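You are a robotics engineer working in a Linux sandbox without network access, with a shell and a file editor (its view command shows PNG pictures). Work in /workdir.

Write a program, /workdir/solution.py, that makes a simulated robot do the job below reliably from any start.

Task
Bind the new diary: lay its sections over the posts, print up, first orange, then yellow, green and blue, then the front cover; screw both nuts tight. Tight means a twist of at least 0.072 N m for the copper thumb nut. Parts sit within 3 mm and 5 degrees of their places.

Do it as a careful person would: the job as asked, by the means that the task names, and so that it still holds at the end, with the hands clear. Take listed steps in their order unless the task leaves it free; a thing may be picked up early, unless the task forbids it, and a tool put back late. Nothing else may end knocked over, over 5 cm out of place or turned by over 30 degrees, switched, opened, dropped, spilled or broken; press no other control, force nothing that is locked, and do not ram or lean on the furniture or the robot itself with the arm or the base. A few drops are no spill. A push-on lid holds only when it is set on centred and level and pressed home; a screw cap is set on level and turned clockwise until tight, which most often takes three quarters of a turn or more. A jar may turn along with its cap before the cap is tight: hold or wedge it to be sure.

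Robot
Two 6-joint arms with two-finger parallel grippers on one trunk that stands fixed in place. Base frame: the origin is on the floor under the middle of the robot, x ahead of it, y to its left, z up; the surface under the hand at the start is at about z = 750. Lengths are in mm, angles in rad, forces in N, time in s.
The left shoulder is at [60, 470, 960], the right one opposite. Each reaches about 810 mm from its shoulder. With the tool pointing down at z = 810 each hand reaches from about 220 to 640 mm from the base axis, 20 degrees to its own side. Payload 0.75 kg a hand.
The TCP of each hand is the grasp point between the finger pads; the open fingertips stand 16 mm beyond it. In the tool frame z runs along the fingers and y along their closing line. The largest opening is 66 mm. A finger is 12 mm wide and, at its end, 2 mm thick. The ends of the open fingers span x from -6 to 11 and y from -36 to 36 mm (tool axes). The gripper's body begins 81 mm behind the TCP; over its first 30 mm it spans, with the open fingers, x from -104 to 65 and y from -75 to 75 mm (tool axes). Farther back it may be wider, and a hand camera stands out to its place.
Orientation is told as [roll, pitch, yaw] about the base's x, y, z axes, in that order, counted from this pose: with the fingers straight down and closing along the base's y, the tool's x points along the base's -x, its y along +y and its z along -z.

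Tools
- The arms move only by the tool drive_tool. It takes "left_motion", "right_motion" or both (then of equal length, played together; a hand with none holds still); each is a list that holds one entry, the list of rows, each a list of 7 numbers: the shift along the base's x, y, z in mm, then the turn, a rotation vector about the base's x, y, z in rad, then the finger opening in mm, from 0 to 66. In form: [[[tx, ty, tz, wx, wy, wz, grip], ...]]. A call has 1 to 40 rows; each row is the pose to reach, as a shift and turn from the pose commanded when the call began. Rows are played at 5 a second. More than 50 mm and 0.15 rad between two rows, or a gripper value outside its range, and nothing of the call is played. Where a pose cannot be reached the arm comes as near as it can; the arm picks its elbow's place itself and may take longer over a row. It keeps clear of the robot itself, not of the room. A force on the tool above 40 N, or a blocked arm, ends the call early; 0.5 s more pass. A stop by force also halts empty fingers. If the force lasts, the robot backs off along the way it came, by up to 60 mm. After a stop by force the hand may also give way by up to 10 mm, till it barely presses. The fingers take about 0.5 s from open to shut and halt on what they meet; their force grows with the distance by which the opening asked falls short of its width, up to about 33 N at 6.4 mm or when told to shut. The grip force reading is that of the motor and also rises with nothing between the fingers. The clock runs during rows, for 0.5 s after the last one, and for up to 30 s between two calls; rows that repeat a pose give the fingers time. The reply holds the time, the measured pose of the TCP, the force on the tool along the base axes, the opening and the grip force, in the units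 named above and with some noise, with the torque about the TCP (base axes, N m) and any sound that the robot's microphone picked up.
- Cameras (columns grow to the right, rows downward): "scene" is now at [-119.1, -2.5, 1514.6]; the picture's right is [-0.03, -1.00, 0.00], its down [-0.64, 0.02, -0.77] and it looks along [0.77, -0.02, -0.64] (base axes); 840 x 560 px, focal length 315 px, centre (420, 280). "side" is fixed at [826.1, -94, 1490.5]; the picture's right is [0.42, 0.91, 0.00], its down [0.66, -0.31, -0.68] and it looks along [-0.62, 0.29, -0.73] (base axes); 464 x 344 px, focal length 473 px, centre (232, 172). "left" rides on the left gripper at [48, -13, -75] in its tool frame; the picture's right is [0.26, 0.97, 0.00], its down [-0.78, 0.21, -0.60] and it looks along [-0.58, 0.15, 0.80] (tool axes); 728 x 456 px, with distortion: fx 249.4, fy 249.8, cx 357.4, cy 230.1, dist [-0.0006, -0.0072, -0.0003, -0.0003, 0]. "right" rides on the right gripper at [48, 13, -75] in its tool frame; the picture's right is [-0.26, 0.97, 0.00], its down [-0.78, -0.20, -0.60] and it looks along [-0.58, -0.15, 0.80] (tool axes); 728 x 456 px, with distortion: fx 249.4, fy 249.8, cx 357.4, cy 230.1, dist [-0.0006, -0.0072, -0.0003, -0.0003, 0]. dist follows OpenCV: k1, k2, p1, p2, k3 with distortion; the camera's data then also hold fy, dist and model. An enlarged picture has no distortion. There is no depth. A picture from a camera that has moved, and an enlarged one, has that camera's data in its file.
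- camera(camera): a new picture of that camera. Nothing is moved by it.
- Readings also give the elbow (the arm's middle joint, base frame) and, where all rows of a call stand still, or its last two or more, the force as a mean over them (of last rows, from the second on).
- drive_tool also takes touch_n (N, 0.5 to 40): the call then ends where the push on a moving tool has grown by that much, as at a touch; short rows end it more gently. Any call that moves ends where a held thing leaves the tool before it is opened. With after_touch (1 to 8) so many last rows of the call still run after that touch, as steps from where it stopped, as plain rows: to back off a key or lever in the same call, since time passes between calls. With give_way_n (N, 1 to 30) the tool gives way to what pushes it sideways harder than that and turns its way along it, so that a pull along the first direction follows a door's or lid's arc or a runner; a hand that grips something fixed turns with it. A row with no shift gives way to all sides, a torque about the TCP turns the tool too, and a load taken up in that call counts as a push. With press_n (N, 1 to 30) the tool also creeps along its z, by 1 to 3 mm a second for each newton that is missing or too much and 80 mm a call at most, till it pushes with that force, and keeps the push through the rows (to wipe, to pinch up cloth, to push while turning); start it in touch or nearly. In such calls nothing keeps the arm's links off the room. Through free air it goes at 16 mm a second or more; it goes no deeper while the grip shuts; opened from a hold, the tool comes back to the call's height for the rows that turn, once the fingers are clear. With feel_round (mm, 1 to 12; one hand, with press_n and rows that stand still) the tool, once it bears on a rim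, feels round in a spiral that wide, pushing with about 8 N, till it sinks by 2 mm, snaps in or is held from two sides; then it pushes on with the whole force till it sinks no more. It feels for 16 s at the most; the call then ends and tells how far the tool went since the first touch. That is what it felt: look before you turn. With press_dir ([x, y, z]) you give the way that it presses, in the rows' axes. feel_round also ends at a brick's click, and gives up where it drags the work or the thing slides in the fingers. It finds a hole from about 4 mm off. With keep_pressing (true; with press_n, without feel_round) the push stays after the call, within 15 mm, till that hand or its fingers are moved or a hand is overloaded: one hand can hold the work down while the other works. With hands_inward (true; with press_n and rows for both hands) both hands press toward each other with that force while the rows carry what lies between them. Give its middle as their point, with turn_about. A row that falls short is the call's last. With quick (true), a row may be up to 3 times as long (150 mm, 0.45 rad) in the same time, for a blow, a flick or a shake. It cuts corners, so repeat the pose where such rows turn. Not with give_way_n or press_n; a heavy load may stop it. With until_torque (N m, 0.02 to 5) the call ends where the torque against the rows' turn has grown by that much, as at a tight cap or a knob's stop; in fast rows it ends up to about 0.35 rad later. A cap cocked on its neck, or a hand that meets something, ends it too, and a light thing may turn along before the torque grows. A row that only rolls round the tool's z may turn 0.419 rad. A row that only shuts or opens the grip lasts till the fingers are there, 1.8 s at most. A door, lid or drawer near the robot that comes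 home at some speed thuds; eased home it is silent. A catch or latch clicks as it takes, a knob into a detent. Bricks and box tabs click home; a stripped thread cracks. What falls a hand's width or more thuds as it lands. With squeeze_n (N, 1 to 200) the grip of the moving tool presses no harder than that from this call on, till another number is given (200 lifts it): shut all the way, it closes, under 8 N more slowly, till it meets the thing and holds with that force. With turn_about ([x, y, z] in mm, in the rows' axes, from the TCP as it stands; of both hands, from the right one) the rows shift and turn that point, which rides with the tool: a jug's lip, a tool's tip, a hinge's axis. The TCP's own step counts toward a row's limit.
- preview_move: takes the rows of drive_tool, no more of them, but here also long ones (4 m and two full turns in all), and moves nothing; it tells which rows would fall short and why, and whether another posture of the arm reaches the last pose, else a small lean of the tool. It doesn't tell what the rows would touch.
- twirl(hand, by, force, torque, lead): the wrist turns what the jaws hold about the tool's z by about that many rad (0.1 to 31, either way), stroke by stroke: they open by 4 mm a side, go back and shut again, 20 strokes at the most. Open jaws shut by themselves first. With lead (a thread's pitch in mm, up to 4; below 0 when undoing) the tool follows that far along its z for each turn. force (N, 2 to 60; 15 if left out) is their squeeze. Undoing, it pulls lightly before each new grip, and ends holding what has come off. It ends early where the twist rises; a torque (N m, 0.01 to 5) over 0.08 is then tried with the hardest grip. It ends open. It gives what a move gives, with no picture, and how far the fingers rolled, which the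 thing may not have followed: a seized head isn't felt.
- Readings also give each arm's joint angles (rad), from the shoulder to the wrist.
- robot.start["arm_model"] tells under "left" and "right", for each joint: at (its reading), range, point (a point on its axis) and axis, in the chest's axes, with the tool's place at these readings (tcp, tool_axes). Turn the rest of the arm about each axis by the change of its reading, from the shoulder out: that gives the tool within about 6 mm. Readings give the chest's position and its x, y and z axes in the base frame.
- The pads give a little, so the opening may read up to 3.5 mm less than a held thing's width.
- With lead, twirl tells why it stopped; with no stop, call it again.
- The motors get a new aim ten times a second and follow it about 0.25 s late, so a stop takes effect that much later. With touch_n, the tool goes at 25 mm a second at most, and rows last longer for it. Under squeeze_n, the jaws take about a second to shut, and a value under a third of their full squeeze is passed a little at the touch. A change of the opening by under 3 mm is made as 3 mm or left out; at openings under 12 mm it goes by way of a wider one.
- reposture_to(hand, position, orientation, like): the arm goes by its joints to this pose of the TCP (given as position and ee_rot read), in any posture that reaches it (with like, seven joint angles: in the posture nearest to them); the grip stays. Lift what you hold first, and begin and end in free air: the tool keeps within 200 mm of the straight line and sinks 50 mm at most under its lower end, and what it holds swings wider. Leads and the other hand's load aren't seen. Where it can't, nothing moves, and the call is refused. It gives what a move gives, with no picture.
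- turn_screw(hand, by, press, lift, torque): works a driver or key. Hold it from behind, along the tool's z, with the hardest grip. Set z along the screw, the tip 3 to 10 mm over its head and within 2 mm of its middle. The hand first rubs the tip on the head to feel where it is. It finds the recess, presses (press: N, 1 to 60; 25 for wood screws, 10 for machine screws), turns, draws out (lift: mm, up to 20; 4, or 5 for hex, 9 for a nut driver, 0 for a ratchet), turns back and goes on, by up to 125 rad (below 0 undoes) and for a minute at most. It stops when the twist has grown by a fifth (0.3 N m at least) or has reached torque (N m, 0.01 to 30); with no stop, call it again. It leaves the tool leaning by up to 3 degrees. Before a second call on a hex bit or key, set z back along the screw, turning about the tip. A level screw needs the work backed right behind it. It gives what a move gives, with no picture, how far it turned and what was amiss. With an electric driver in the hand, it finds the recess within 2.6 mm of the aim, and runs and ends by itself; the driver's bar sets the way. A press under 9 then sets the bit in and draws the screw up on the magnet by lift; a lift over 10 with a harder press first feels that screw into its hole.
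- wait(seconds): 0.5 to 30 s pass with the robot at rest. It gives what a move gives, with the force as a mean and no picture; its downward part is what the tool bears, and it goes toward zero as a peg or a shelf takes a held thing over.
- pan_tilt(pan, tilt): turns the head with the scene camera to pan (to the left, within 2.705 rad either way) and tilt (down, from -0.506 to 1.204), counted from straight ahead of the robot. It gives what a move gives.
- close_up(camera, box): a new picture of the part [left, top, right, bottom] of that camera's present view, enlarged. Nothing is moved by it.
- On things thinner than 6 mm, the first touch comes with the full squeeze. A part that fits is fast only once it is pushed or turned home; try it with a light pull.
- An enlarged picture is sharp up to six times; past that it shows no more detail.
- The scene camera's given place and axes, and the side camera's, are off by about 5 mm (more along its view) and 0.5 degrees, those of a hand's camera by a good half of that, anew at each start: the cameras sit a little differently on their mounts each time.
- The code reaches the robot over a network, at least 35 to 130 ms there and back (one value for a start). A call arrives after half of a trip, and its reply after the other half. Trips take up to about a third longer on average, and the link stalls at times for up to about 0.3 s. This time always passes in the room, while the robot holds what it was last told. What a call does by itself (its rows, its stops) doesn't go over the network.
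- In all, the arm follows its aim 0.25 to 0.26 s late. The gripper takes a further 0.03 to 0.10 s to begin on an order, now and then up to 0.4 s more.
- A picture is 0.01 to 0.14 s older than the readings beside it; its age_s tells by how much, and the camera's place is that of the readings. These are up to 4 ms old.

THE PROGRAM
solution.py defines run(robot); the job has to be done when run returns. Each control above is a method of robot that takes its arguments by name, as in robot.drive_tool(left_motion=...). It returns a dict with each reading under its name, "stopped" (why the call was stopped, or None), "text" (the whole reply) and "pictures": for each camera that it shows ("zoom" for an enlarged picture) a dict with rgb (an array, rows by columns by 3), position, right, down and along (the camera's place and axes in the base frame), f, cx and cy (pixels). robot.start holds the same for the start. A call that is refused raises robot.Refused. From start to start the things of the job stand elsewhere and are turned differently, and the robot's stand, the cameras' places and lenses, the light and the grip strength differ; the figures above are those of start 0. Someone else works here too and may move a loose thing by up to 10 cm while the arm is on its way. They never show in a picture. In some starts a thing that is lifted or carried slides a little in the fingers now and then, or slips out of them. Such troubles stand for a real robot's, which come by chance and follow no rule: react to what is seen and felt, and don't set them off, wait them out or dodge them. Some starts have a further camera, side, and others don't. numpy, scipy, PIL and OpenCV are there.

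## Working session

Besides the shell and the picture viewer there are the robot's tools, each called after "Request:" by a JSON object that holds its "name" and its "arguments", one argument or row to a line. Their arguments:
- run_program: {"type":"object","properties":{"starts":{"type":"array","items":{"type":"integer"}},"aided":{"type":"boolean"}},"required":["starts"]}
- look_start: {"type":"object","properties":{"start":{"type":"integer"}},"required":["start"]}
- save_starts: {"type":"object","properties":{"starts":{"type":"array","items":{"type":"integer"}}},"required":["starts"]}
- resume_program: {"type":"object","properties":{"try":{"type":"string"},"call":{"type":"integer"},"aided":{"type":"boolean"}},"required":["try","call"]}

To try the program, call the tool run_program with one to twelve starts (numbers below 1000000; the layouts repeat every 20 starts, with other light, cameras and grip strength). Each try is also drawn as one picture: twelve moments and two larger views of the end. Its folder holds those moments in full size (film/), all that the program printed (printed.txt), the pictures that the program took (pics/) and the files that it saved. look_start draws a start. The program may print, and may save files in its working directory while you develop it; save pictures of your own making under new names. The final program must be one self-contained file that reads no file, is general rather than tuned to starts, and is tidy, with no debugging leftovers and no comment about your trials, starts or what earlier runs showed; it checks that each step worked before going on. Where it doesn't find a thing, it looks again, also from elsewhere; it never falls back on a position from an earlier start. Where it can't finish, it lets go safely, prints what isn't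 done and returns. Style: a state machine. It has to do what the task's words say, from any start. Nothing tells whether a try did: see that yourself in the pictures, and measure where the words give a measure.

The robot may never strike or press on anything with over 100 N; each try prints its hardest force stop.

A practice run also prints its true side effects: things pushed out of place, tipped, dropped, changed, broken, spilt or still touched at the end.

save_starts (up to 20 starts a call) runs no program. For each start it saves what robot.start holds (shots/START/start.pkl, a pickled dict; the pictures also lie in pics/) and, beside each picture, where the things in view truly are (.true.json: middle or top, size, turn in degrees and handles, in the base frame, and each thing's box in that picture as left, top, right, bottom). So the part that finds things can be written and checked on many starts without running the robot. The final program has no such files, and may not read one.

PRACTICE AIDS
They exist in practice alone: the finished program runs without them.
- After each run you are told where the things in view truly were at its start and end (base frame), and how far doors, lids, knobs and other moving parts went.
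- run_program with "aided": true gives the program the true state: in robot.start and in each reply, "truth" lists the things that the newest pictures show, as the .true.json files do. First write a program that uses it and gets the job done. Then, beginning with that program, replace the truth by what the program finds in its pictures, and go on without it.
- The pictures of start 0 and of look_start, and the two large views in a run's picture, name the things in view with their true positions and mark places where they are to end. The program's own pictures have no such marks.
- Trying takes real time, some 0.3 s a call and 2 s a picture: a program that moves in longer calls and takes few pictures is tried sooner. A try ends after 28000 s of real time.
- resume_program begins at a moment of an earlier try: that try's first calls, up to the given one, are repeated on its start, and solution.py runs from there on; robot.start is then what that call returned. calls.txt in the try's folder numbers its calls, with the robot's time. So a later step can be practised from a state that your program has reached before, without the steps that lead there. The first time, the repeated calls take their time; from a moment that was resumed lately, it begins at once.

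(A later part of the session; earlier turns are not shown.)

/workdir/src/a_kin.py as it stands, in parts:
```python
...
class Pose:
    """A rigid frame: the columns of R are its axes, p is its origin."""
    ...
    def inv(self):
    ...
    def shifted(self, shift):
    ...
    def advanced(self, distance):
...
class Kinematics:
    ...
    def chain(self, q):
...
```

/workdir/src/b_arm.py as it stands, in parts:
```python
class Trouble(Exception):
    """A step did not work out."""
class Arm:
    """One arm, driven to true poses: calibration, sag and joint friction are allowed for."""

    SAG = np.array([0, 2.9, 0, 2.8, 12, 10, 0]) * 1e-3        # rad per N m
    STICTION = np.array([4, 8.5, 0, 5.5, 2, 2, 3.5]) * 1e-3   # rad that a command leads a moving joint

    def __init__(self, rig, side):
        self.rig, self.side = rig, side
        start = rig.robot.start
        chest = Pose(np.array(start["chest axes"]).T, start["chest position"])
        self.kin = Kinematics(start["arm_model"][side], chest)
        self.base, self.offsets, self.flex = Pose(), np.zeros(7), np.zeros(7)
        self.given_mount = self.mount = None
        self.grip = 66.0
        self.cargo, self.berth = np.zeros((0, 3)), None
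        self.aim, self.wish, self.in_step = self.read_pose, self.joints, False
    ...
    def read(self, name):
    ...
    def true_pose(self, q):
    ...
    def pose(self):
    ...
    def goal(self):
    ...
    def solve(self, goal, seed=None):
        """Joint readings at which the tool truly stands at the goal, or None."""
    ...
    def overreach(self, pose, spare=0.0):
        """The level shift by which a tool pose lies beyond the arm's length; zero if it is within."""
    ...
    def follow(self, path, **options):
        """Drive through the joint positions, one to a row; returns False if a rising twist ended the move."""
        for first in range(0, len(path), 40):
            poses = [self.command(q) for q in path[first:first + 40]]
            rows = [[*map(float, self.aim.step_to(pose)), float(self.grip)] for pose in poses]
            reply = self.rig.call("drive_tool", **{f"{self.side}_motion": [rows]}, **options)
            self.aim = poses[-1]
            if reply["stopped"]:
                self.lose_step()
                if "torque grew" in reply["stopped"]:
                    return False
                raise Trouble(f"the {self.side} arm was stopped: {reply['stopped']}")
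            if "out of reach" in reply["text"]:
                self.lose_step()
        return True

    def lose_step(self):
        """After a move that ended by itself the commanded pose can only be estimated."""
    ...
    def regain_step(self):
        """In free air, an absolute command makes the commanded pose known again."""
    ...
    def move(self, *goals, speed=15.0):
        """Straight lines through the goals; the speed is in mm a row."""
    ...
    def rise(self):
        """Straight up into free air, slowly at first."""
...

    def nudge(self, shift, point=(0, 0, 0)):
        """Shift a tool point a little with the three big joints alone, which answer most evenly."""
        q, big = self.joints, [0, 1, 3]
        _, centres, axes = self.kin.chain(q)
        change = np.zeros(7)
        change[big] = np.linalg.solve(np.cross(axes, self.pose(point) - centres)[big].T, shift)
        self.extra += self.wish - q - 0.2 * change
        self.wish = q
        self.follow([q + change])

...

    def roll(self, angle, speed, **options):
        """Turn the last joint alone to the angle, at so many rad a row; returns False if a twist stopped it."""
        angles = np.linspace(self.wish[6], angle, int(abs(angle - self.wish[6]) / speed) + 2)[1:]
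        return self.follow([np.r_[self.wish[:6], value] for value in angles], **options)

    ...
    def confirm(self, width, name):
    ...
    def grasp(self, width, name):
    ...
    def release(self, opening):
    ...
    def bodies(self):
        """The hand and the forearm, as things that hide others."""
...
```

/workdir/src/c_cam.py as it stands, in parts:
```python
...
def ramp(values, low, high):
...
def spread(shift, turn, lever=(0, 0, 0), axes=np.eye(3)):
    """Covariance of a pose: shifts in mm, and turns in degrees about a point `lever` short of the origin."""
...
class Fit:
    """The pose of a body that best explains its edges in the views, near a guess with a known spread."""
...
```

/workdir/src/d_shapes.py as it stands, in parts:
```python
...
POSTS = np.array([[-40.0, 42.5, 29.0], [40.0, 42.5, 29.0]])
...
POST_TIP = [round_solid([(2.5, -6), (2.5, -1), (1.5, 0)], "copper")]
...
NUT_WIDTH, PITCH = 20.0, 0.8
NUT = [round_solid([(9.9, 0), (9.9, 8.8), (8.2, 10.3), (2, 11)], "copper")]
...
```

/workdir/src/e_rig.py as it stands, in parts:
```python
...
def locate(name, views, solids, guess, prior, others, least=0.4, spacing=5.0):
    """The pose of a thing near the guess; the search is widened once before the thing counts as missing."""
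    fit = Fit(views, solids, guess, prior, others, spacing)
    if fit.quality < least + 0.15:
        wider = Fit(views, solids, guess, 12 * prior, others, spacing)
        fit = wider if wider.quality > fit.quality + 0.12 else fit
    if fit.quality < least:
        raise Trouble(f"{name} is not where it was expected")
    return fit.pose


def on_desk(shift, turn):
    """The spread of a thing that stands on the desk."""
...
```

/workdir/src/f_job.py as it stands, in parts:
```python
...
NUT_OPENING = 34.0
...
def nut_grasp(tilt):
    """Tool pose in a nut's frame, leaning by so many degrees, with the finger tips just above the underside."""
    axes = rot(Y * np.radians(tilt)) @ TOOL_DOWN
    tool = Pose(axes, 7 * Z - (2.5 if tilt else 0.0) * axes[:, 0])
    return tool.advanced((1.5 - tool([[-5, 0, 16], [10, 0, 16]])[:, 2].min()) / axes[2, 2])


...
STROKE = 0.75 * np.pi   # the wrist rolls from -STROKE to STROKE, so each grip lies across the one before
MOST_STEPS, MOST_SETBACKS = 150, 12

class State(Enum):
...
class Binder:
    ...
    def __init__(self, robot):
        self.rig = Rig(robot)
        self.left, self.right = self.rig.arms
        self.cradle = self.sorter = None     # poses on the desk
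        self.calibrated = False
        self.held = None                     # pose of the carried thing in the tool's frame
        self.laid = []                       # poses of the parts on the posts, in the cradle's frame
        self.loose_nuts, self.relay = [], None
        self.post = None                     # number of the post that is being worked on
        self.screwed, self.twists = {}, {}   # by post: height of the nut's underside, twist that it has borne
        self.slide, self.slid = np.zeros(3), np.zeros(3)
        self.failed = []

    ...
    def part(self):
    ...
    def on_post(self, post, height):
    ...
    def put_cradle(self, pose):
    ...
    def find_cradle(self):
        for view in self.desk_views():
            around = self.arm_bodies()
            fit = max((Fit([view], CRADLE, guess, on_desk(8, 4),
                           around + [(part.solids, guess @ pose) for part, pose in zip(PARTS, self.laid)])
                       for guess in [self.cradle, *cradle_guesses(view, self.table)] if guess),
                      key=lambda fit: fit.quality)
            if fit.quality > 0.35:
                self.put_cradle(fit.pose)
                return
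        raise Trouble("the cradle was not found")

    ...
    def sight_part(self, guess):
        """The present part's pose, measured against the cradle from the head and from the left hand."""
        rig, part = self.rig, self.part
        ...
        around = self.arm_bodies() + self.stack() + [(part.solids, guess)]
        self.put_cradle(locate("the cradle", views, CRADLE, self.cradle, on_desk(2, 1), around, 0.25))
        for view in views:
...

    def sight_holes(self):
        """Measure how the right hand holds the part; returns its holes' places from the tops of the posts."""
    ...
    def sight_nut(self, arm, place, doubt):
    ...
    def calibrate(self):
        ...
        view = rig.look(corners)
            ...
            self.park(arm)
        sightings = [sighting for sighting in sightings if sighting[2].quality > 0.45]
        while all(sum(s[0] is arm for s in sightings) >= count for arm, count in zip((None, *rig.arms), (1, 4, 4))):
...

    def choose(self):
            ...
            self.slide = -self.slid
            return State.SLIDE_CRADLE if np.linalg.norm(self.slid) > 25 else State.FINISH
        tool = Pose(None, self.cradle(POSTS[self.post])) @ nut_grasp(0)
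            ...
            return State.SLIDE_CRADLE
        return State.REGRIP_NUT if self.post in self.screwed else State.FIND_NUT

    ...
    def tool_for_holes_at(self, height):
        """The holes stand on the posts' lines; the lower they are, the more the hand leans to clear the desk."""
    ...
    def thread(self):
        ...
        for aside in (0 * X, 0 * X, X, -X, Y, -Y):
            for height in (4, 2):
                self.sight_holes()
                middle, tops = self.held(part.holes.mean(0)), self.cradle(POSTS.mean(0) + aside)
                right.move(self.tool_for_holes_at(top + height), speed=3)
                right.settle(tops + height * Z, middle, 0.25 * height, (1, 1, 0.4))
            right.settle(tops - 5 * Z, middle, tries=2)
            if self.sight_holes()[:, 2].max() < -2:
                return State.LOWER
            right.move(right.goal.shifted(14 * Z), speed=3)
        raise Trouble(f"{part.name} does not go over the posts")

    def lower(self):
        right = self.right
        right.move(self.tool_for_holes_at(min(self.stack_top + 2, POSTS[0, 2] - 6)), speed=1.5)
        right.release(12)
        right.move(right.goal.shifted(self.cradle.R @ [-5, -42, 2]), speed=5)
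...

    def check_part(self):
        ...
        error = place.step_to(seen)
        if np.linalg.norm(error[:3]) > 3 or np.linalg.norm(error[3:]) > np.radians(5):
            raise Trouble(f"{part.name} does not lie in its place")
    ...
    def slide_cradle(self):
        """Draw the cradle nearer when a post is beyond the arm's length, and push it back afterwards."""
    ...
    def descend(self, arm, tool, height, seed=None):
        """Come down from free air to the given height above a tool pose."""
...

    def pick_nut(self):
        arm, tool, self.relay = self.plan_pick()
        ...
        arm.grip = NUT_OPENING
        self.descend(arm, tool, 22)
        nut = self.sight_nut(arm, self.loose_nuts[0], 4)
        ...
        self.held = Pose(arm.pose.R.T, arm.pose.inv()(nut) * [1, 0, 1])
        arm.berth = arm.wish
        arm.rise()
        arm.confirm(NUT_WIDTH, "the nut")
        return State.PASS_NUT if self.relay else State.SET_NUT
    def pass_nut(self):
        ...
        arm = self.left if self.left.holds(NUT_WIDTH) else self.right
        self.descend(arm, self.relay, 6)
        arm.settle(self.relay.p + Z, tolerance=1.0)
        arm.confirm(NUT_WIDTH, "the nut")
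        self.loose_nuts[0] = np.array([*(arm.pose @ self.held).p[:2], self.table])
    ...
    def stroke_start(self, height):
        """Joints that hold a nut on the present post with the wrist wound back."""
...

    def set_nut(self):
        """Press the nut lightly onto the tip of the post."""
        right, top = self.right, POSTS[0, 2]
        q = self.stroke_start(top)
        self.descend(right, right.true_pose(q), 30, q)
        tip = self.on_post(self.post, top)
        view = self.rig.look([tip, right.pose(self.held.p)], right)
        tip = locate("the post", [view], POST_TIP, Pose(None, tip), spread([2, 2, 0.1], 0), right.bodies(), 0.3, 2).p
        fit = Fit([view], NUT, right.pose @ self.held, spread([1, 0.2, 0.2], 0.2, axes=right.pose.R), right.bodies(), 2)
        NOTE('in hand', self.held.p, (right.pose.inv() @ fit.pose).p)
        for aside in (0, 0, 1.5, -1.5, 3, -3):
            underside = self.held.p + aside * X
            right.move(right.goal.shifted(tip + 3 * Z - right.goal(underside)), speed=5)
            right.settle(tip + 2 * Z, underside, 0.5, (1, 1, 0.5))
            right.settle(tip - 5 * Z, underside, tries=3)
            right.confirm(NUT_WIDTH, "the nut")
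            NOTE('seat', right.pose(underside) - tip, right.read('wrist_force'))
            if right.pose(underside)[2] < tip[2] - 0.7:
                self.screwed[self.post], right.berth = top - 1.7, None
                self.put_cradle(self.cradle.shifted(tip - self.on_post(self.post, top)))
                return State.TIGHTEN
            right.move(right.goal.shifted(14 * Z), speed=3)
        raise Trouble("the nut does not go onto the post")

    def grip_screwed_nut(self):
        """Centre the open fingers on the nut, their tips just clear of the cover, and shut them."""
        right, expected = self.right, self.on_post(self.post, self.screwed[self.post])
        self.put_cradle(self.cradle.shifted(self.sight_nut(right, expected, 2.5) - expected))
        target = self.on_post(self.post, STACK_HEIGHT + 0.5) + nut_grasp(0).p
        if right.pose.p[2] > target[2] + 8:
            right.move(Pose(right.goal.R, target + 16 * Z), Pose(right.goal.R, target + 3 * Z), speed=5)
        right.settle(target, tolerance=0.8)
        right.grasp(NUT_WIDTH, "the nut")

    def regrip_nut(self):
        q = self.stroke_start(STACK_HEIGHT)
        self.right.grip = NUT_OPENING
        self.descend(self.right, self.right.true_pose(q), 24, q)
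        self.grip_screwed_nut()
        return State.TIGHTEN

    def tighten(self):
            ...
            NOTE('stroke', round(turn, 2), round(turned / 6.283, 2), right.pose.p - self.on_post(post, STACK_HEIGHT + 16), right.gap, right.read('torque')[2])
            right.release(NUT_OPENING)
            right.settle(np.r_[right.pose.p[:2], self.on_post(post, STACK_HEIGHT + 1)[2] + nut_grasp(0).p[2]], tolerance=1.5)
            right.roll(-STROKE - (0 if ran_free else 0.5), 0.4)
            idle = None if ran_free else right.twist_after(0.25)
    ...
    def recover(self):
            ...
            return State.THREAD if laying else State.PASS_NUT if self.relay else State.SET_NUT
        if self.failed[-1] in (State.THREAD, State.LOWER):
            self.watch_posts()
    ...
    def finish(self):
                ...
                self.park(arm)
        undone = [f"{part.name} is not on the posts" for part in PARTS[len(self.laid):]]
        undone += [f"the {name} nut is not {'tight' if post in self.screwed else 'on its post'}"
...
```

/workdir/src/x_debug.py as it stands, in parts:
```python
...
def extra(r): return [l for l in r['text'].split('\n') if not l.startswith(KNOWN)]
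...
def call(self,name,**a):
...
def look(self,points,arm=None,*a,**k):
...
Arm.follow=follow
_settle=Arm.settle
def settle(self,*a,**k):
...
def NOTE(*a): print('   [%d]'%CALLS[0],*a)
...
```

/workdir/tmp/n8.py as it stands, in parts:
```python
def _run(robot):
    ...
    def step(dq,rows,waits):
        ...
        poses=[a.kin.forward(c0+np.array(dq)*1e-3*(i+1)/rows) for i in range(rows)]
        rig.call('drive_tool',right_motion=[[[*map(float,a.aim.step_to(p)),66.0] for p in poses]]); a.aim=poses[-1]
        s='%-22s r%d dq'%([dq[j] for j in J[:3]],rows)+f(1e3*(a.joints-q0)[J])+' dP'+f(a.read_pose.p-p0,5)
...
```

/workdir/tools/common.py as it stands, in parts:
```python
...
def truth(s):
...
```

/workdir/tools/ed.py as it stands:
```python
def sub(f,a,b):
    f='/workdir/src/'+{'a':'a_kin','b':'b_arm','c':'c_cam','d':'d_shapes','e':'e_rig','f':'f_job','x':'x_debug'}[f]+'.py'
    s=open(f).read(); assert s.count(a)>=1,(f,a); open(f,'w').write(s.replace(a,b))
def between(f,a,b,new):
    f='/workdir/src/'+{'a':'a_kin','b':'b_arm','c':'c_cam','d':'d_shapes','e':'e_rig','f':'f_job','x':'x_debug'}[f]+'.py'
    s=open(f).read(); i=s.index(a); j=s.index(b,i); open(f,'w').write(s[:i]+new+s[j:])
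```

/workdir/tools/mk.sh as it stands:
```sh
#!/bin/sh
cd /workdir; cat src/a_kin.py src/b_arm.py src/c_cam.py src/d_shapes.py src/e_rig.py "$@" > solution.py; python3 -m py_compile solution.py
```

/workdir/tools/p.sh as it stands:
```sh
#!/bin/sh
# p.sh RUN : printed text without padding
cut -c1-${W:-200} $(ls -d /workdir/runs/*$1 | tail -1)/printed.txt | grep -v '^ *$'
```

```bash
cd /workdir && cat > tmp/n9.py <<'E'

def experiment(job):
    right,top,rig=job.right,POSTS[0,2],job.rig; job.post=0
    q=job.stroke_start(top); job.descend(right,right.true_pose(q),30,q); print(q)
    def sight():
        tip=job.on_post(0,top); view=rig.look([tip,right.pose(job.held.p)],right)
        t=locate("the post",[view],POST_TIP,Pose(None,tip),spread([2,2,0.1],0),right.bodies(),0.3,2).p
        fit=Fit([view],NUT,right.pose@job.held,spread([1,0.2,0.2],0.2,axes=right.pose.R),right.bodies(),2)
        job.held=right.pose.inv()@fit.pose; job.put_cradle(job.cradle.shifted(t-tip)); return t
    for off in ((0,0),(1.2,0),(2,0),(0,-1.2),(-3,0),(0,4),(-1,1)):
        tip=sight(); u=job.held.p; t=tip+[*off,0]
        right.move(right.goal.shifted(t+4*Z-right.goal(u)),speed=4); right.settle(t+2.5*Z,u,0.5,(1,1,0.3))
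        rep=lambda tag:NOTE(off,tag,right.pose(u)-tip,right.read('wrist_force'),rig.reading['time_s'])
        rep('above')
        rig.call('drive_tool',right_motion=[[[0]*7]*12],press_n=3); rep('press')
        rig.call('drive_tool',right_motion=[[[0]*7]*5],press_n=6,feel_round=4); rep('feel')
        right.lose_step(); right.move(right.goal.shifted(33*Z),speed=3); rep('up'); right.regain_step()
E
python3 tools/snap.py 026_start25 416; tools/mk.sh src/f_job.py src/x_debug.py tmp/snap.py tmp/n9.py
```

```text
/workdir/runs/026_start25 416 set_nut
```

Request:
{"name": "resume_program", "arguments": {
  "try": "026_start25",
  "call": 416,
  "aided": true
}}

```text
start 25: the program ran to its end; ended at 845 s after 36 calls; force stops 0; side effects: bind cradle was pushed out of place; bind nut0 is still touched; picture: runs/029_start25/film.png
truly, at the start (base frame, mm): orange diary section middle [455.0, 172.0, 810.0], turned -90.0 degrees; yellow diary section middle [455.0, 286.0, 810.0], turned -90.0 degrees; green diary section middle [455.0, 134.0, 810.0], turned -90.0 degrees; blue diary section middle [455.0, 248.0, 810.0], turned -90.0 degrees; front cover middle [455.0, 210.0, 812.0], turned 90.0 degrees; copper thumb nut middle [348.0, 286.0, 755.0], turned 15.0 degrees; copper thumb nut middle [570.0, 218.0, 755.0], turned 26.0 degrees; back cover middle [455.0, -47.0, 816.0], turned -90.0 degrees; binding cradle middle [455.0, -46.0, 776.0], turned -90.0 degrees; red travel brush middle [427.0, 498.0, 811.0], turned -90.0 degrees; blue travel brush middle [483.0, 498.0, 811.0], turned -90.0 degrees; letter sorter middle [455.0, 210.0, 770.0], turned -90.0 degrees; brush holder middle [455.0, 498.0, 753.0], turned -90.0 degrees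; swatch card middle [632.0, 25.0, 750.0], turned -79.0 degrees; january card middle [624.0, -105.0, 750.0], turned -98.0 degrees; water pot lid middle [570.0, 488.0, 745.0], turned -90.0 degrees
truly, at the end (base frame, mm): orange diary section middle [420.0, -83.0, 805.0], turned -89.0 degrees; yellow diary section middle [420.0, -83.0, 810.0], turned -89.0 degrees; green diary section middle [420.0, -84.0, 815.0], turned -89.0 degrees; blue diary section middle [419.0, -84.0, 820.0], turned -89.0 degrees; front cover middle [419.0, -86.0, 824.0], turned -89.0 degrees; copper thumb nut middle [387.0, -30.0, 867.0], turned -156.0 degrees; copper thumb nut middle [570.0, 218.0, 755.0], turned 26.0 degrees; back cover middle [419.0, -85.0, 816.0], turned -89.0 degrees; binding cradle middle [420.0, -84.0, 776.0], turned -89.0 degrees; letter sorter middle [455.0, 211.0, 770.0], turned -90.0 degrees; january card middle [624.0, -105.0, 750.0], turned -98.0 degrees; red travel brush middle [427.0, 498.0, 811.0], turned -90.0 degrees; swatch card middle [632.0, 25.0, 750.0], turned -79.0 degrees; blue travel brush middle [483.0, 498.0, 811.0], turned -90.0 degrees; rubber stamp middle [660.0, 140.0, 781.0], turned -59.0 degrees; brush holder middle [455.0, 498.0, 753.0], turned -90.0 degrees
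truly, parts that move: ink pad lid turns from 0 (shut) to 175 (open) degrees: -0 at the start, -0 to -0 on the way, -0 at the end; paint tin lid turns from 0 (shut) to 115 (open) degrees: -0 at the start, -0 to -0 on the way, -0 at the end; heat tool switch slides from 0 (shut) to 10 (open) mm: 0 at the start, 0 to 0 on the way, 0 at the end
```

```bash
cd /workdir && W=330 tools/p.sh 029_start25
```

```text
[ 0.91  0.77  0.    1.09  0.03  1.31 -2.36]
   fit0 sight [420] q0.50 n8 d [-0.3 -0.7  0. ] [-0.  0.  0.]
   fit1 sight [420] q0.50 n23 d [ 1.3  0.1 -0.1] [0. 0. 0.]
   [431] settle right miss 0.35 calls 10
   [431] (0, 0) above [0.08 0.15 1.47] [-4.6 -6.7  0.4] 787.8
   [432] (0, 0) press [ 1.68  2.15 -0.28] [-0.1 -2.6  6.4] 790.8
   [433] drive_tool: ['the right tool went since the first touch: [-4.0, -5.0, -3.9]', 'stopped in row 5 (right hand): it sank and bears again, or is held from two sides; the commanded pose is now the measured one'] stopped in row 5 (right hand): it sank and bears again, or is held from two sides; the commanded pose is now the m
   [433] (0, 0) feel [-1.91 -2.2  -4.24] [-3.4 -3.7 -1.2] 806.5
   [434] (0, 0) up [-3.44 -4.41 21.71] [ 0.3 -1.1 -5.6] 809.6
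   fit2 sight [436] q0.81 n14 d [-2.  -2.7  0. ] [-0.  0. -0.]
   fit3 sight [436] q0.31 n14 d [-2.2 -0.3  0. ] [ 0. -0.  0.]
   [447] settle right miss 0.92 calls 10
   [447] (1.2, 0) above [1.11 0.91 2.98] [ 4.9  8.3 -2.7] 821.3
   [448] (1.2, 0) press [ 4.88  5.51 -3.03] [-0.8 -1.8  5.8] 824.3
   [449] drive_tool: ['the right tool went since the first touch: [-1.0, 9.0, -3.5]'] None
   [449] (1.2, 0) feel [ 3.66 14.63 -6.14] [5.8 6.4 9.8] 841.2
   [450] (1.2, 0) up [-1.03  6.96  6.49] [ 0.5 -0.4 -4.8] 844.2
   fit4 sight [452] q0.00 n0 d [0. 0. 0.] [0. 0. 0.]
   fit5 sight [452] q0.00 n0 d [0. 0. 0.] [0. 0. 0.]
CRASH  1602, in run
    try: _run(robot)
         ~~~~^^^^^^^
  File "solution.py", line 1599, in _run
    if 'experiment' in globals(): return experiment(job)
                                         ~~~~~~~~~~^^^^^
  File "solution.py", line 1619, in experiment
    tip=sight(); u=job.held.p; t=tip+[*off,0]
  File "solution.py", line 1615, in sight
    t=locate("the post",[view],POST_TIP,Pose(None,tip),spread([2,2,0.1],0),right.bodies(),0.3,2).p
      ~~~~~~^^^^^^^^^^^^^^^^^^^^^^^^^^^^^^^^^^^^^^^^^^^^^^^^^^^^^^^^^^^^^^^^^^^^^^^^^^^^^^^^^^^^
  File "solution.py", line 834, in locate
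    raise Trouble(f"{name} is not where it was expected")
<run_path>.Trouble: the post is not where it was expected
```

```bash
cd /workdir && PYTHONPATH=tools python3 - <<'E'
from common import *
for s in (0,3,5,6): print(s,truth(s)['back cover']['centre'],truth(s)['nuts'])
from ed import *
sub('b','''    STICTION = np.array([4, 8.5, 0, 5.5, 2, 2, 3.5]) * 1e-3   # rad that a command leads a moving joint
''','''    STICTION = np.array([4, 8.5, 0, 5.5, 2, 2, 3.5]) * 1e-3   # rad that a command leads a moving joint
    MOST_EXTRA = np.array([12, 20, 0, 25, 40, 40, 40]) * 1e-3  # rad of further lead; this bounds a push to some newtons
    BIG = [0, 1, 3]
''')
between('b','''            reply = self.rig.call("drive_tool"''','''            self.aim = poses[-1]''','''            try:
                reply = self.rig.call("drive_tool", **{f"{self.side}_motion": [rows]}, **options)
            except Trouble:
                self.lose_step()
                raise
''')
between('b','    def nudge(','    def roll(','''    def take_stock(self):
        """Count on from where the joints are, leaving the command as it is."""
        q = self.joints
        self.extra, self.wish = np.clip(self.extra + self.wish - q, -self.MOST_EXTRA, self.MOST_EXTRA), q

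    def nudge(self, shift, point):
        """Shift a tool point a little with the three big joints alone, which answer most evenly."""
        self.take_stock()
        tool, centres, axes = self.kin.chain(self.wish)
        change = np.zeros(7)
        change[self.BIG] = np.linalg.solve(np.cross(axes, tool(point) - centres)[self.BIG].T, shift)
        self.follow([self.wish + change])
        self.take_stock()

    def settle(self, target, point=(0, 0, 0), tolerance=0.7, weights=(1, 1, 1)):
        """Nudge until the tool point is at the target."""
        for allowed in [tolerance] * 7 + [1.5 * tolerance] * 4 + [tolerance + 1.5] * 5:
            error = target - self.pose(point)
            if np.linalg.norm(error * weights) < allowed:
                return
            self.nudge(error * min(0.8, 3.2 / np.linalg.norm(error)), point)
        raise Trouble(f"the {self.side} hand is held back")

    def sink(self, target, point=(0, 0, 0), tolerance=0.7):
        """Lower a tool point plumb towards the target until it is there or bears on something; returns its height."""
        unanswered = 0.0
        for attempt in range(30):
            before = self.pose(point)
            error = target - before
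            if error[2] > -0.5 or unanswered > 5.5:
                break
            step = 1.6 * ramp(np.linalg.norm(error[:2]) / (tolerance + 0.02 * attempt), 1.7, 1)
            self.nudge([*np.clip(0.8 * error[:2], -2, 2), -step], point)
            unanswered = max(unanswered + step - 2 * (before[2] - self.pose(point)[2]), 0)
        return self.pose(point)[2]

    def relax(self):
        """Stop pushing; friction keeps the joints where they are."""
        self.take_stock()
        self.extra[self.BIG] = self.push[self.BIG] = 0
        self.follow([self.wish])

''')
sub('e','''    if fit.quality < least + 0.15:''','''    if fit.quality < least + 0.25:''')
sub('f','''            if fit.quality > 0.35:
                self.put_cradle''','''            if fit.quality > 0.55:
                self.put_cradle''')
sub('f','''on_desk(2, 1), around, 0.25))''','''on_desk(1, 0.6), around, 0.5))''')
sub('f',"sighting[2].quality > 0.45","sighting[2].quality > 0.65")
between('f','''            return State.SLIDE_CRADLE if np.linalg.norm(self.slid)''','''        return State.REGRIP_NUT''','''            return State.SLIDE_CRADLE if np.linalg.norm(self.slid) > 12 else State.FINISH
        tool = Pose(None, self.cradle(POSTS[self.post])) @ nut_grasp(0)
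        if self.right.overreach(tool, 14).any():
            self.slide = -self.right.overreach(tool, 30)
            return State.SLIDE_CRADLE
''')
between('f','''            for height in (4, 2):''','''    def lower(''','''            self.sight_holes()
            right.move(self.tool_for_holes_at(top + 4), speed=3)
            right.settle(self.cradle(POSTS.mean(0) + 4 * Z), self.held(part.holes.mean(0)), 1.0, (1, 1, 0.4))
            self.sight_holes()
            right.move(self.tool_for_holes_at(top + 3), speed=3)
            right.sink(self.cradle(POSTS.mean(0) + aside - 5 * Z), self.held(part.holes.mean(0)), 0.5)
            if self.sight_holes()[:, 2].max() < -1.8:
                return State.LOWER
            right.relax()
            right.move(right.goal.shifted(10 * Z), speed=3)
        raise Trouble(f"{part.name} does not go over the posts")

''')
sub('f','''        right = self.right
        right.move(self.tool_for_holes_at(min(''','''        right = self.right
        right.relax()
        right.move(self.tool_for_holes_at(min(''')
sub('f','''with the finger tips just above the underside."""''','''with the finger tips level with the underside."""''')
sub('f',"tool.advanced((1.5 - tool([[-5, 0, 16], [10, 0, 16]])[:, 2].min()) / axes[2, 2])","tool.advanced(-tool([[-5, 0, 16], [10, 0, 16]])[:, 2].min() / axes[2, 2])")
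between('f','''        self.descend(arm, tool, 22)''','''        arm.berth = arm.wish
        arm.rise()
        arm.confirm(NUT''','''        self.descend(arm, tool, 26)
        nut = self.sight_nut(arm, self.loose_nuts[0], 4)
        tool = tool.shifted(nut - self.loose_nuts[0])
        arm.move(tool.shifted(19 * Z), tool.shifted(6 * Z), speed=5)
        self.touch_down(arm, tool)
        self.held = Pose(arm.pose.R.T, arm.pose.inv()(nut) * [1, 0, 1])
        arm.grasp(NUT_WIDTH, "the nut")
''')
sub('f','''    def pick_nut(self):''','''    def touch_down(self, arm, tool):
        """Feel for the desk with the finger tips."""
        height = arm.sink(tool.p - 8 * Z, tolerance=0.9)
        arm.relax()
        if abs(height - tool.p[2]) > 6:
            raise Trouble(f"the {arm.side} hand does not come down on the desk")

    def pick_nut(self):''')
sub('f','''        self.descend(arm, self.relay, 6)
        arm.settle(self.relay.p + Z, tolerance=1.0)
''','''        self.descend(arm, self.relay, 7)
        self.touch_down(arm, self.relay)
''')
between('f','''    def set_nut(self):''','''    def regrip_nut(self):''','''    def set_nut(self):
        """Press the nut lightly onto the post; it is seated when it sinks deeper than it does beside its hole."""
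        right, top = self.right, POSTS[0, 2]
        q = self.stroke_start(top)
        self.descend(right, right.true_pose(q), 32, q)
        tip, carried = self.on_post(self.post, top), right.pose @ self.held
        views, hand = [self.rig.look([tip, carried.p], right)], right.bodies()
        tip = locate("the post", views, POST_TIP, Pose(None, tip), spread([2, 2, 0.1], 0), hand, 0.3, 2).p
        self.put_cradle(self.cradle.shifted(tip - self.on_post(self.post, top)))
        carried = Fit(views, NUT, carried, spread([1.5, 0.2, 0.2], 0.2, axes=right.pose.R), hand, 2).pose
        self.held = right.pose.inv() @ carried
        underside, heights = self.held.p, []
        for aside in (4 * Y, 0 * X, 0 * X, 1.3 * X, -1.3 * X, -1.3 * Y, 1.3 * Y, 2.6 * X, -2.6 * X):
            target = tip + right.pose.R @ aside
            right.move(right.goal.shifted(target + 4 * Z - right.goal(underside)), speed=4)
            right.settle(target + 3 * Z, underside, 1.5)
            heights.append(right.sink(target - 6 * Z, underside, 0.5 if heights else 1.0))
            right.confirm(NUT_WIDTH, "the nut")
            if heights[-1] < max(heights) - 0.9:
                self.screwed[self.post], self.seats[self.post], right.berth = SEAT, right.pose.p[2], None
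                return State.TIGHTEN
            right.relax()
            right.move(right.goal.shifted(4 * Z), speed=3)
        raise Trouble("the nut does not go onto the post")

    def grip_point(self):
        """Where the hand takes the screwed nut: as the nut sinks, the finger tips stay behind, clear of the cover."""
        sunk = SEAT - self.screwed[self.post]
        return np.r_[self.on_post(self.post, 0)[:2], self.seats[self.post] + 0.5 - 0.5 * sunk]

    def grip_screwed_nut(self):
        right, expected = self.right, self.on_post(self.post, self.screwed[self.post])
        self.put_cradle(self.cradle.shifted(self.sight_nut(right, expected, 2.5) - expected))
        target = self.grip_point()
        if right.pose.p[2] > target[2] + 8:
            right.move(Pose(right.goal.R, target + 16 * Z), Pose(right.goal.R, target + 3 * Z), speed=5)
        right.settle(target, tolerance=0.8, weights=(1, 1, 0.7))
        right.grasp(NUT_WIDTH, "the nut")

''')
sub('f',"self.right.true_pose(q), 24, q)","self.right.true_pose(q), 28, q)")
between('f','''            right.release(NUT_OPENING)
            right.settle(np.r_''','''            right.roll(-STROKE''','''            right.relax()
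            right.release(NUT_OPENING)
            right.settle(self.grip_point() + 0.5 * Z, tolerance=1.5, weights=(0.5, 0.5, 1))
''')
sub('f','''        self.screwed, self.twists = {}, {}   # by post: height of the nut's underside, twist that it has borne
''','''        self.screwed, self.twists = {}, {}   # by post: height of the nut's underside, twist that it has borne
        self.seats = {}                      # by post: height of the hand when the nut was seated
''')
sub('f','''MOST_STEPS,''','''SEAT = POSTS[0, 2] - 1.7
MOST_STEPS,''')
between('x','_settle=Arm.settle','def say','''def _count(name):
    f=getattr(Arm,name)
    def g(self,target,point=(0,0,0),*a,**k):
        n=CALLS[0]
        try: return f(self,target,point,*a,**k)
        finally: print('   [%d] %s %s'%(CALLS[0],name,self.side),(self.pose(point)-target).round(2),'calls',CALLS[0]-n,'Fz',self.read('wrist_force')[2])
    setattr(Arm,name,g)
_count('settle'); _count('sink')
''')
E
grep -n "MOST_STEPS" src/f_job.py
```

```text
0 [405.0, -47.0, 816.0] [[494.0, 171.0, 755.0], [372.0, 65.0, 755.0]]
3 [405.0, -47.0, 816.0] [[549.0, 117.0, 755.0], [490.0, 55.0, 755.0]]
5 [455.0, -47.0, 816.0] [[348.0, 286.0, 755.0], [570.0, 218.0, 755.0]]
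6 [455.0, -97.0, 816.0] [[429.0, 3.0, 755.0], [382.0, 34.0, 755.0]]
58:MOST_STEPS, MOST_SETBACKS = 150, 12
99:        for _ in range(MOST_STEPS):
```

```bash
cd /workdir && PYTHONPATH=tools python3 - <<'E'
from ed import *
sub('f','''        undone = [f"{part.name} is not on''','''        if np.linalg.norm(self.slid) > 25:
            self.slide = -self.slid
            with suppress(Trouble):
                self.slide_cradle()
        undone = [f"{part.name} is not on''')
sub('f','''        if self.failed[-1] in (State.THREAD, State.LOWER):''','''        if self.failed[-1] in (State.THREAD, State.LOWER) or self.failed[-2:].count(State.CHECK_PART) == 1 and self.failed[-1] is State.CHECK_PART:''')
sub('f','''np.linalg.norm(error[:3]) > 3 or''','''np.linalg.norm(error[:2]) > 3 or abs(error[2]) > 3 or''')
E
tools/mk.sh src/f_job.py src/x_debug.py
```

```text
(no output)
```

Request:
{"name": "run_program", "arguments": {
  "starts": [25,31,32,29],
  "aided": true
}}

```text
start 25: the program ran to its end; ended at 1675 s after 975 calls; force stops 0; side effects: none; picture: runs/030_start25/film.png
truly, at the start (base frame, mm): orange diary section middle [455.0, 172.0, 810.0], turned -90.0 degrees; yellow diary section middle [455.0, 286.0, 810.0], turned -90.0 degrees; green diary section middle [455.0, 134.0, 810.0], turned -90.0 degrees; blue diary section middle [455.0, 248.0, 810.0], turned -90.0 degrees; front cover middle [455.0, 210.0, 812.0], turned 90.0 degrees; copper thumb nut middle [348.0, 286.0, 755.0], turned 15.0 degrees; copper thumb nut middle [570.0, 218.0, 755.0], turned 26.0 degrees; back cover middle [455.0, -47.0, 816.0], turned -90.0 degrees; binding cradle middle [455.0, -46.0, 776.0], turned -90.0 degrees; red travel brush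 middle [427.0, 498.0, 811.0], turned -90.0 degrees; blue travel brush middle [483.0, 498.0, 811.0], turned -90.0 degrees; letter sorter middle [455.0, 210.0, 770.0], turned -90.0 degrees; brush holder middle [455.0, 498.0, 753.0], turned -90.0 degrees; swatch card middle [632.0, 25.0, 750.0], turned -79.0 degrees; january card middle [624.0, -105.0, 750.0], turned -98.0 degrees; water pot lid middle [570.0, 488.0, 745.0], turned -90.0 degrees
truly, at the end (base frame, mm): orange diary section middle [451.0, -52.0, 805.0], turned -92.0 degrees; yellow diary section middle [452.0, -52.0, 810.0], turned -91.0 degrees; green diary section middle [452.0, -52.0, 815.0], turned -91.0 degrees; blue diary section middle [451.0, -52.0, 820.0], turned -91.0 degrees; front cover middle [451.0, -54.0, 824.0], turned -91.0 degrees; copper thumb nut middle [176.0, 100.0, 56.0], turned -66.0 degrees; copper thumb nut middle [492.0, -13.0, 831.0], turned 145.0 degrees; red travel brush middle [427.0, 498.0, 811.0], turned -90.0 degrees; blue travel brush middle [483.0, 498.0, 811.0], turned -90.0 degrees; brush holder middle [455.0, 498.0, 753.0], turned -90.0 degrees; mixing dish middle [435.0, 603.0, 748.0], turned -90.0 degrees; letter sorter middle [455.0, 211.0, 770.0], turned -90.0 degrees; water pot lid middle [570.0, 488.0, 745.0], turned -90.0 degrees; steel water pot middle [570.0, 563.0, 757.0], turned -90.0 degrees
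truly, parts that move: ink pad lid turns from 0 (shut) to 175 (open) degrees: -0 at the start, -0 to -0 on the way, -0 at the end; paint tin lid turns from 0 (shut) to 115 (open) degrees: -0 at the start, -0 to -0 on the way, -0 at the end; heat tool switch slides from 0 (shut) to 10 (open) mm: 0 at the start, 0 to 0 on the way, 0 at the end

start 31: the program ran to its end; ended at 1308 s after 731 calls; force stops 0; side effects: none; picture: runs/030_start31/film.png
truly, at the start (base frame, mm): orange diary section middle [312.0, 67.0, 810.0], turned -92.0 degrees; yellow diary section middle [316.0, 181.0, 810.0], turned -92.0 degrees; green diary section middle [311.0, 29.0, 810.0], turned -92.0 degrees; blue diary section middle [315.0, 143.0, 810.0], turned -92.0 degrees; front cover middle [314.0, 105.0, 812.0], turned 88.0 degrees; copper thumb nut middle [321.0, -34.0, 755.0], turned -41.0 degrees; copper thumb nut middle [250.0, -42.0, 755.0], turned 155.0 degrees; letter sorter middle [314.0, 105.0, 770.0], turned -92.0 degrees; back cover middle [305.0, -147.0, 816.0], turned -90.0 degrees; ink pad lid middle [484.0, 150.0, 765.0], turned to -0.0 degrees (shut 0.0, open 175.0); binding cradle middle [305.0, -146.0, 776.0], turned -90.0 degrees; ink pad middle [485.0, 150.0, 756.0], turned -90.0 degrees; rubber stamp middle [510.0, 40.0, 781.0], turned -59.0 degrees; blue travel brush middle [333.0, 398.0, 811.0], turned -90.0 degrees; red travel brush middle [277.0, 398.0, 811.0], turned -90.0 degrees; january card middle [474.0, -205.0, 750.0], turned -98.0 degrees
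truly, at the end (base frame, mm): orange diary section middle [306.0, -138.0, 805.0], turned -88.0 degrees; yellow diary section middle [307.0, -138.0, 810.0], turned -88.0 degrees; green diary section middle [307.0, -138.0, 815.0], turned -88.0 degrees; blue diary section middle [306.0, -138.0, 820.0], turned -89.0 degrees; front cover middle [305.0, -140.0, 824.0], turned -89.0 degrees; copper thumb nut middle [265.0, -99.0, 831.0], turned -124.0 degrees; copper thumb nut middle [345.0, -97.0, 831.0], turned 30.0 degrees; red travel brush middle [277.0, 398.0, 811.0], turned -90.0 degrees; blue travel brush middle [333.0, 398.0, 811.0], turned -90.0 degrees; brush holder middle [305.0, 398.0, 753.0], turned -90.0 degrees; mixing dish middle [285.0, 503.0, 748.0], turned -90.0 degrees; steel water pot middle [420.0, 463.0, 757.0], turned -90.0 degrees; water pot lid middle [420.0, 388.0, 745.0], turned -90.0 degrees; pencil middle [455.0, -420.0, 754.0], turned -87.0 degrees; steel water pot middle [495.0, 463.0, 757.0], turned -90.0 degrees; water pot lid middle [495.0, 388.0, 745.0], turned -90.0 degrees
truly, parts that move: ink pad lid turns from 0 (shut) to 175 (open) degrees: -0 at the start, -0 to -0 on the way, -0 at the end

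start 32: the program ran to its end; ended at 1194 s after 726 calls; force stops 0; side effects: none; picture: runs/030_start32/film.png
truly, at the start (base frame, mm): orange diary section middle [374.0, 134.0, 810.0], turned -98.0 degrees; yellow diary section middle [391.0, 247.0, 810.0], turned -98.0 degrees; green diary section middle [369.0, 97.0, 810.0], turned -98.0 degrees; blue diary section middle [385.0, 210.0, 810.0], turned -98.0 degrees; front cover middle [380.0, 172.0, 812.0], turned 82.0 degrees; copper thumb nut middle [248.0, 35.0, 755.0], turned 158.0 degrees; copper thumb nut middle [377.0, 11.0, 755.0], turned -179.0 degrees; back cover middle [355.0, -97.0, 816.0], turned -90.0 degrees; binding cradle middle [355.0, -96.0, 776.0], turned -90.0 degrees; letter sorter middle [380.0, 172.0, 770.0], turned -98.0 degrees; red travel brush middle [327.0, 448.0, 811.0], turned -90.0 degrees; blue travel brush middle [383.0, 448.0, 811.0], turned -90.0 degrees; ink pad lid middle [534.0, 200.0, 765.0], turned to -0.0 degrees (shut 0.0, open 175.0); ink pad middle [535.0, 200.0, 756.0], turned -90.0 degrees; brush holder middle [355.0, 448.0, 753.0], turned -90.0 degrees; swatch card middle [532.0, -25.0, 750.0], turned -79.0 degrees
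truly, at the end (base frame, mm): orange diary section middle [347.0, -105.0, 805.0], turned -90.0 degrees; yellow diary section middle [347.0, -105.0, 810.0], turned -90.0 degrees; green diary section middle [347.0, -104.0, 815.0], turned -90.0 degrees; blue diary section middle [347.0, -104.0, 820.0], turned -90.0 degrees; front cover middle [347.0, -107.0, 826.0], turned -90.0 degrees; copper thumb nut middle [388.0, -64.0, 833.0], turned -172.0 degrees; copper thumb nut middle [308.0, -64.0, 833.0], turned 98.0 degrees; red travel brush middle [327.0, 448.0, 811.0], turned -90.0 degrees; blue travel brush middle [383.0, 448.0, 811.0], turned -90.0 degrees; brush holder middle [355.0, 448.0, 753.0], turned -90.0 degrees; mixing dish middle [335.0, 553.0, 748.0], turned -90.0 degrees; water pot lid middle [470.0, 438.0, 745.0], turned -90.0 degrees; steel water pot middle [470.0, 513.0, 757.0], turned -90.0 degrees; pencil middle [505.0, -370.0, 754.0], turned -87.0 degrees; letter sorter middle [380.0, 172.0, 770.0], turned -98.0 degrees; water pot lid middle [545.0, 438.0, 745.0], turned -90.0 degrees
truly, parts that move: ink pad lid turns from 0 (shut) to 175 (open) degrees: -0 at the start, -0 to -0 on the way, -0 at the end; paint tin lid turns from 0 (shut) to 115 (open) degrees: -0 at the start, -0 to -0 on the way, -0 at the end

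start 29: the program ran to its end; ended at 1060 s after 475 calls; force stops 0; side effects: none; picture: runs/030_start29/film.png
truly, at the start (base frame, mm): orange diary section middle [406.0, 71.0, 810.0], turned -93.0 degrees; yellow diary section middle [411.0, 185.0, 810.0], turned -93.0 degrees; green diary section middle [404.0, 33.0, 810.0], turned -93.0 degrees; blue diary section middle [409.0, 147.0, 810.0], turned -93.0 degrees; front cover middle [407.0, 109.0, 812.0], turned 87.0 degrees; copper thumb nut middle [287.0, -124.0, 755.0], turned -159.0 degrees; copper thumb nut middle [538.0, 35.0, 755.0], turned 110.0 degrees; back cover middle [405.0, -147.0, 816.0], turned -90.0 degrees; binding cradle middle [405.0, -146.0, 776.0], turned -90.0 degrees; letter sorter middle [407.0, 109.0, 770.0], turned -93.0 degrees; red travel brush middle [377.0, 398.0, 811.0], turned -90.0 degrees; blue travel brush middle [433.0, 398.0, 811.0], turned -90.0 degrees; ink pad lid middle [584.0, 150.0, 765.0], turned to -0.0 degrees (shut 0.0, open 175.0); brush holder middle [405.0, 398.0, 753.0], turned -90.0 degrees; ink pad middle [585.0, 150.0, 756.0], turned -90.0 degrees; january card middle [574.0, -205.0, 750.0], turned -98.0 degrees
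truly, at the end (base frame, mm): orange diary section middle [405.0, -144.0, 805.0], turned -89.0 degrees; yellow diary section middle [406.0, -144.0, 810.0], turned -90.0 degrees; green diary section middle [406.0, -144.0, 815.0], turned -89.0 degrees; blue diary section middle [404.0, -145.0, 820.0], turned -90.0 degrees; front cover middle [385.0, -178.0, 824.0], turned -87.0 degrees; copper thumb nut middle [287.0, -124.0, 755.0], turned -159.0 degrees; copper thumb nut middle [538.0, 35.0, 755.0], turned 110.0 degrees; red travel brush middle [377.0, 398.0, 811.0], turned -90.0 degrees; blue travel brush middle [433.0, 398.0, 811.0], turned -90.0 degrees; brush holder middle [405.0, 398.0, 753.0], turned -90.0 degrees; mixing dish middle [385.0, 503.0, 748.0], turned -90.0 degrees; steel water pot middle [520.0, 463.0, 757.0], turned -90.0 degrees; water pot lid middle [520.0, 388.0, 745.0], turned -90.0 degrees; pencil middle [555.0, -420.0, 754.0], turned -87.0 degrees; back cover middle [405.0, -147.0, 816.0], turned -90.0 degrees; binding cradle middle [405.0, -146.0, 776.0], turned -90.0 degrees
truly, parts that move: ink pad lid turns from 0 (shut) to 175 (open) degrees: -0 at the start, -0 to -0 on the way, -0 at the end; paint tin lid turns from 0 (shut) to 115 (open) degrees: -0 at the start, -0 to -0 on the way, -0 at the end
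```

```bash
cd /workdir; cat > tools/s.sh <<'E'
#!/bin/sh
# s.sh RUNPREFIX : troubles and outcome of each try
for r in /workdir/runs/$1_*; do echo "## $(basename $r)"; grep -v '^ *$' $r/printed.txt | awk '/^== /{s=$2" "$3} /^[A-Z]/{print s": "$0} /drive_tool:|reposture_to:|wait:/{ if ($0 !~ /torque grew/) print s": "$0}' | cut -c1-${W:-170}; done
E
chmod +x tools/s.sh; tools/s.sh 030
```

```text
## 030_start25
[471] pick_nut:    [489] drive_tool: ['heard: thud', 'stopped in row 9 (right hand): the held thing left the tool; the commanded pose is now the measured one'] stopped in
[471] pick_nut: PICK_NUT: the right arm was stopped: stopped in row 9 (right hand): the held thing left the tool; the commanded pose is now the measured one
[700] find_nut: FIND_NUT: no loose nut was found
[741] pick_nut: PICK_NUT: no hand can get at the nut
[745] find_nut: FIND_NUT: no loose nut was found
[767] find_nut: FIND_NUT: no loose nut was found
[789] find_nut: FIND_NUT: no loose nut was found
[811] find_nut: FIND_NUT: no loose nut was found
[833] find_nut: FIND_NUT: no loose nut was found
[855] find_nut: FIND_NUT: no loose nut was found
[877] find_nut: FIND_NUT: no loose nut was found
[899] find_nut: FIND_NUT: no loose nut was found
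[921] find_nut: FIND_NUT: no loose nut was found
[943] find_nut: FIND_NUT: no loose nut was found
[962] slide_cradle: Not done: the near nut is not on its post.
## 030_start29
[316] thread: THREAD: the front cover is not where it was expected
[328] thread: THREAD: the front cover is not where it was expected
[340] thread: THREAD: the front cover is not where it was expected
[352] thread: THREAD: the front cover is not where it was expected
[364] thread: THREAD: the front cover is not where it was expected
[376] thread: THREAD: the front cover is not where it was expected
[388] thread: THREAD: the front cover is not where it was expected
[400] thread: THREAD: the front cover is not where it was expected
[412] thread: THREAD: the front cover is not where it was expected
[424] thread: THREAD: the front cover is not where it was expected
[436] thread: THREAD: the front cover is not where it was expected
[448] thread: THREAD: the front cover is not where it was expected
[460] thread: THREAD: the front cover is not where it was expected
[465] finish: Not done: the front cover is not on the posts; the near nut is not on its post; the far nut is not on its post.
## 030_start31
[344] lower:    [348] drive_tool: ["right hand out of reach, approached as far as the arm can: row 8 (row 8: the arm would meet the robot's body; short by 4.0 mm and 0.0 
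[662] tighten:    [693] drive_tool: ['stopped in row 8 (right hand): the held thing left the tool; the commanded pose is now the measured one'] stopped in row 8 (right ha
[662] tighten: TIGHTEN: the right arm was stopped: stopped in row 8 (right hand): the held thing left the tool; the commanded pose is now the measured one
[728] finish: The diary is bound; the nuts bear 0.12 and 0.18 N m.
## 030_start32
[723] finish: The diary is bound; the nuts bear 0.19 and 0.15 N m.
```

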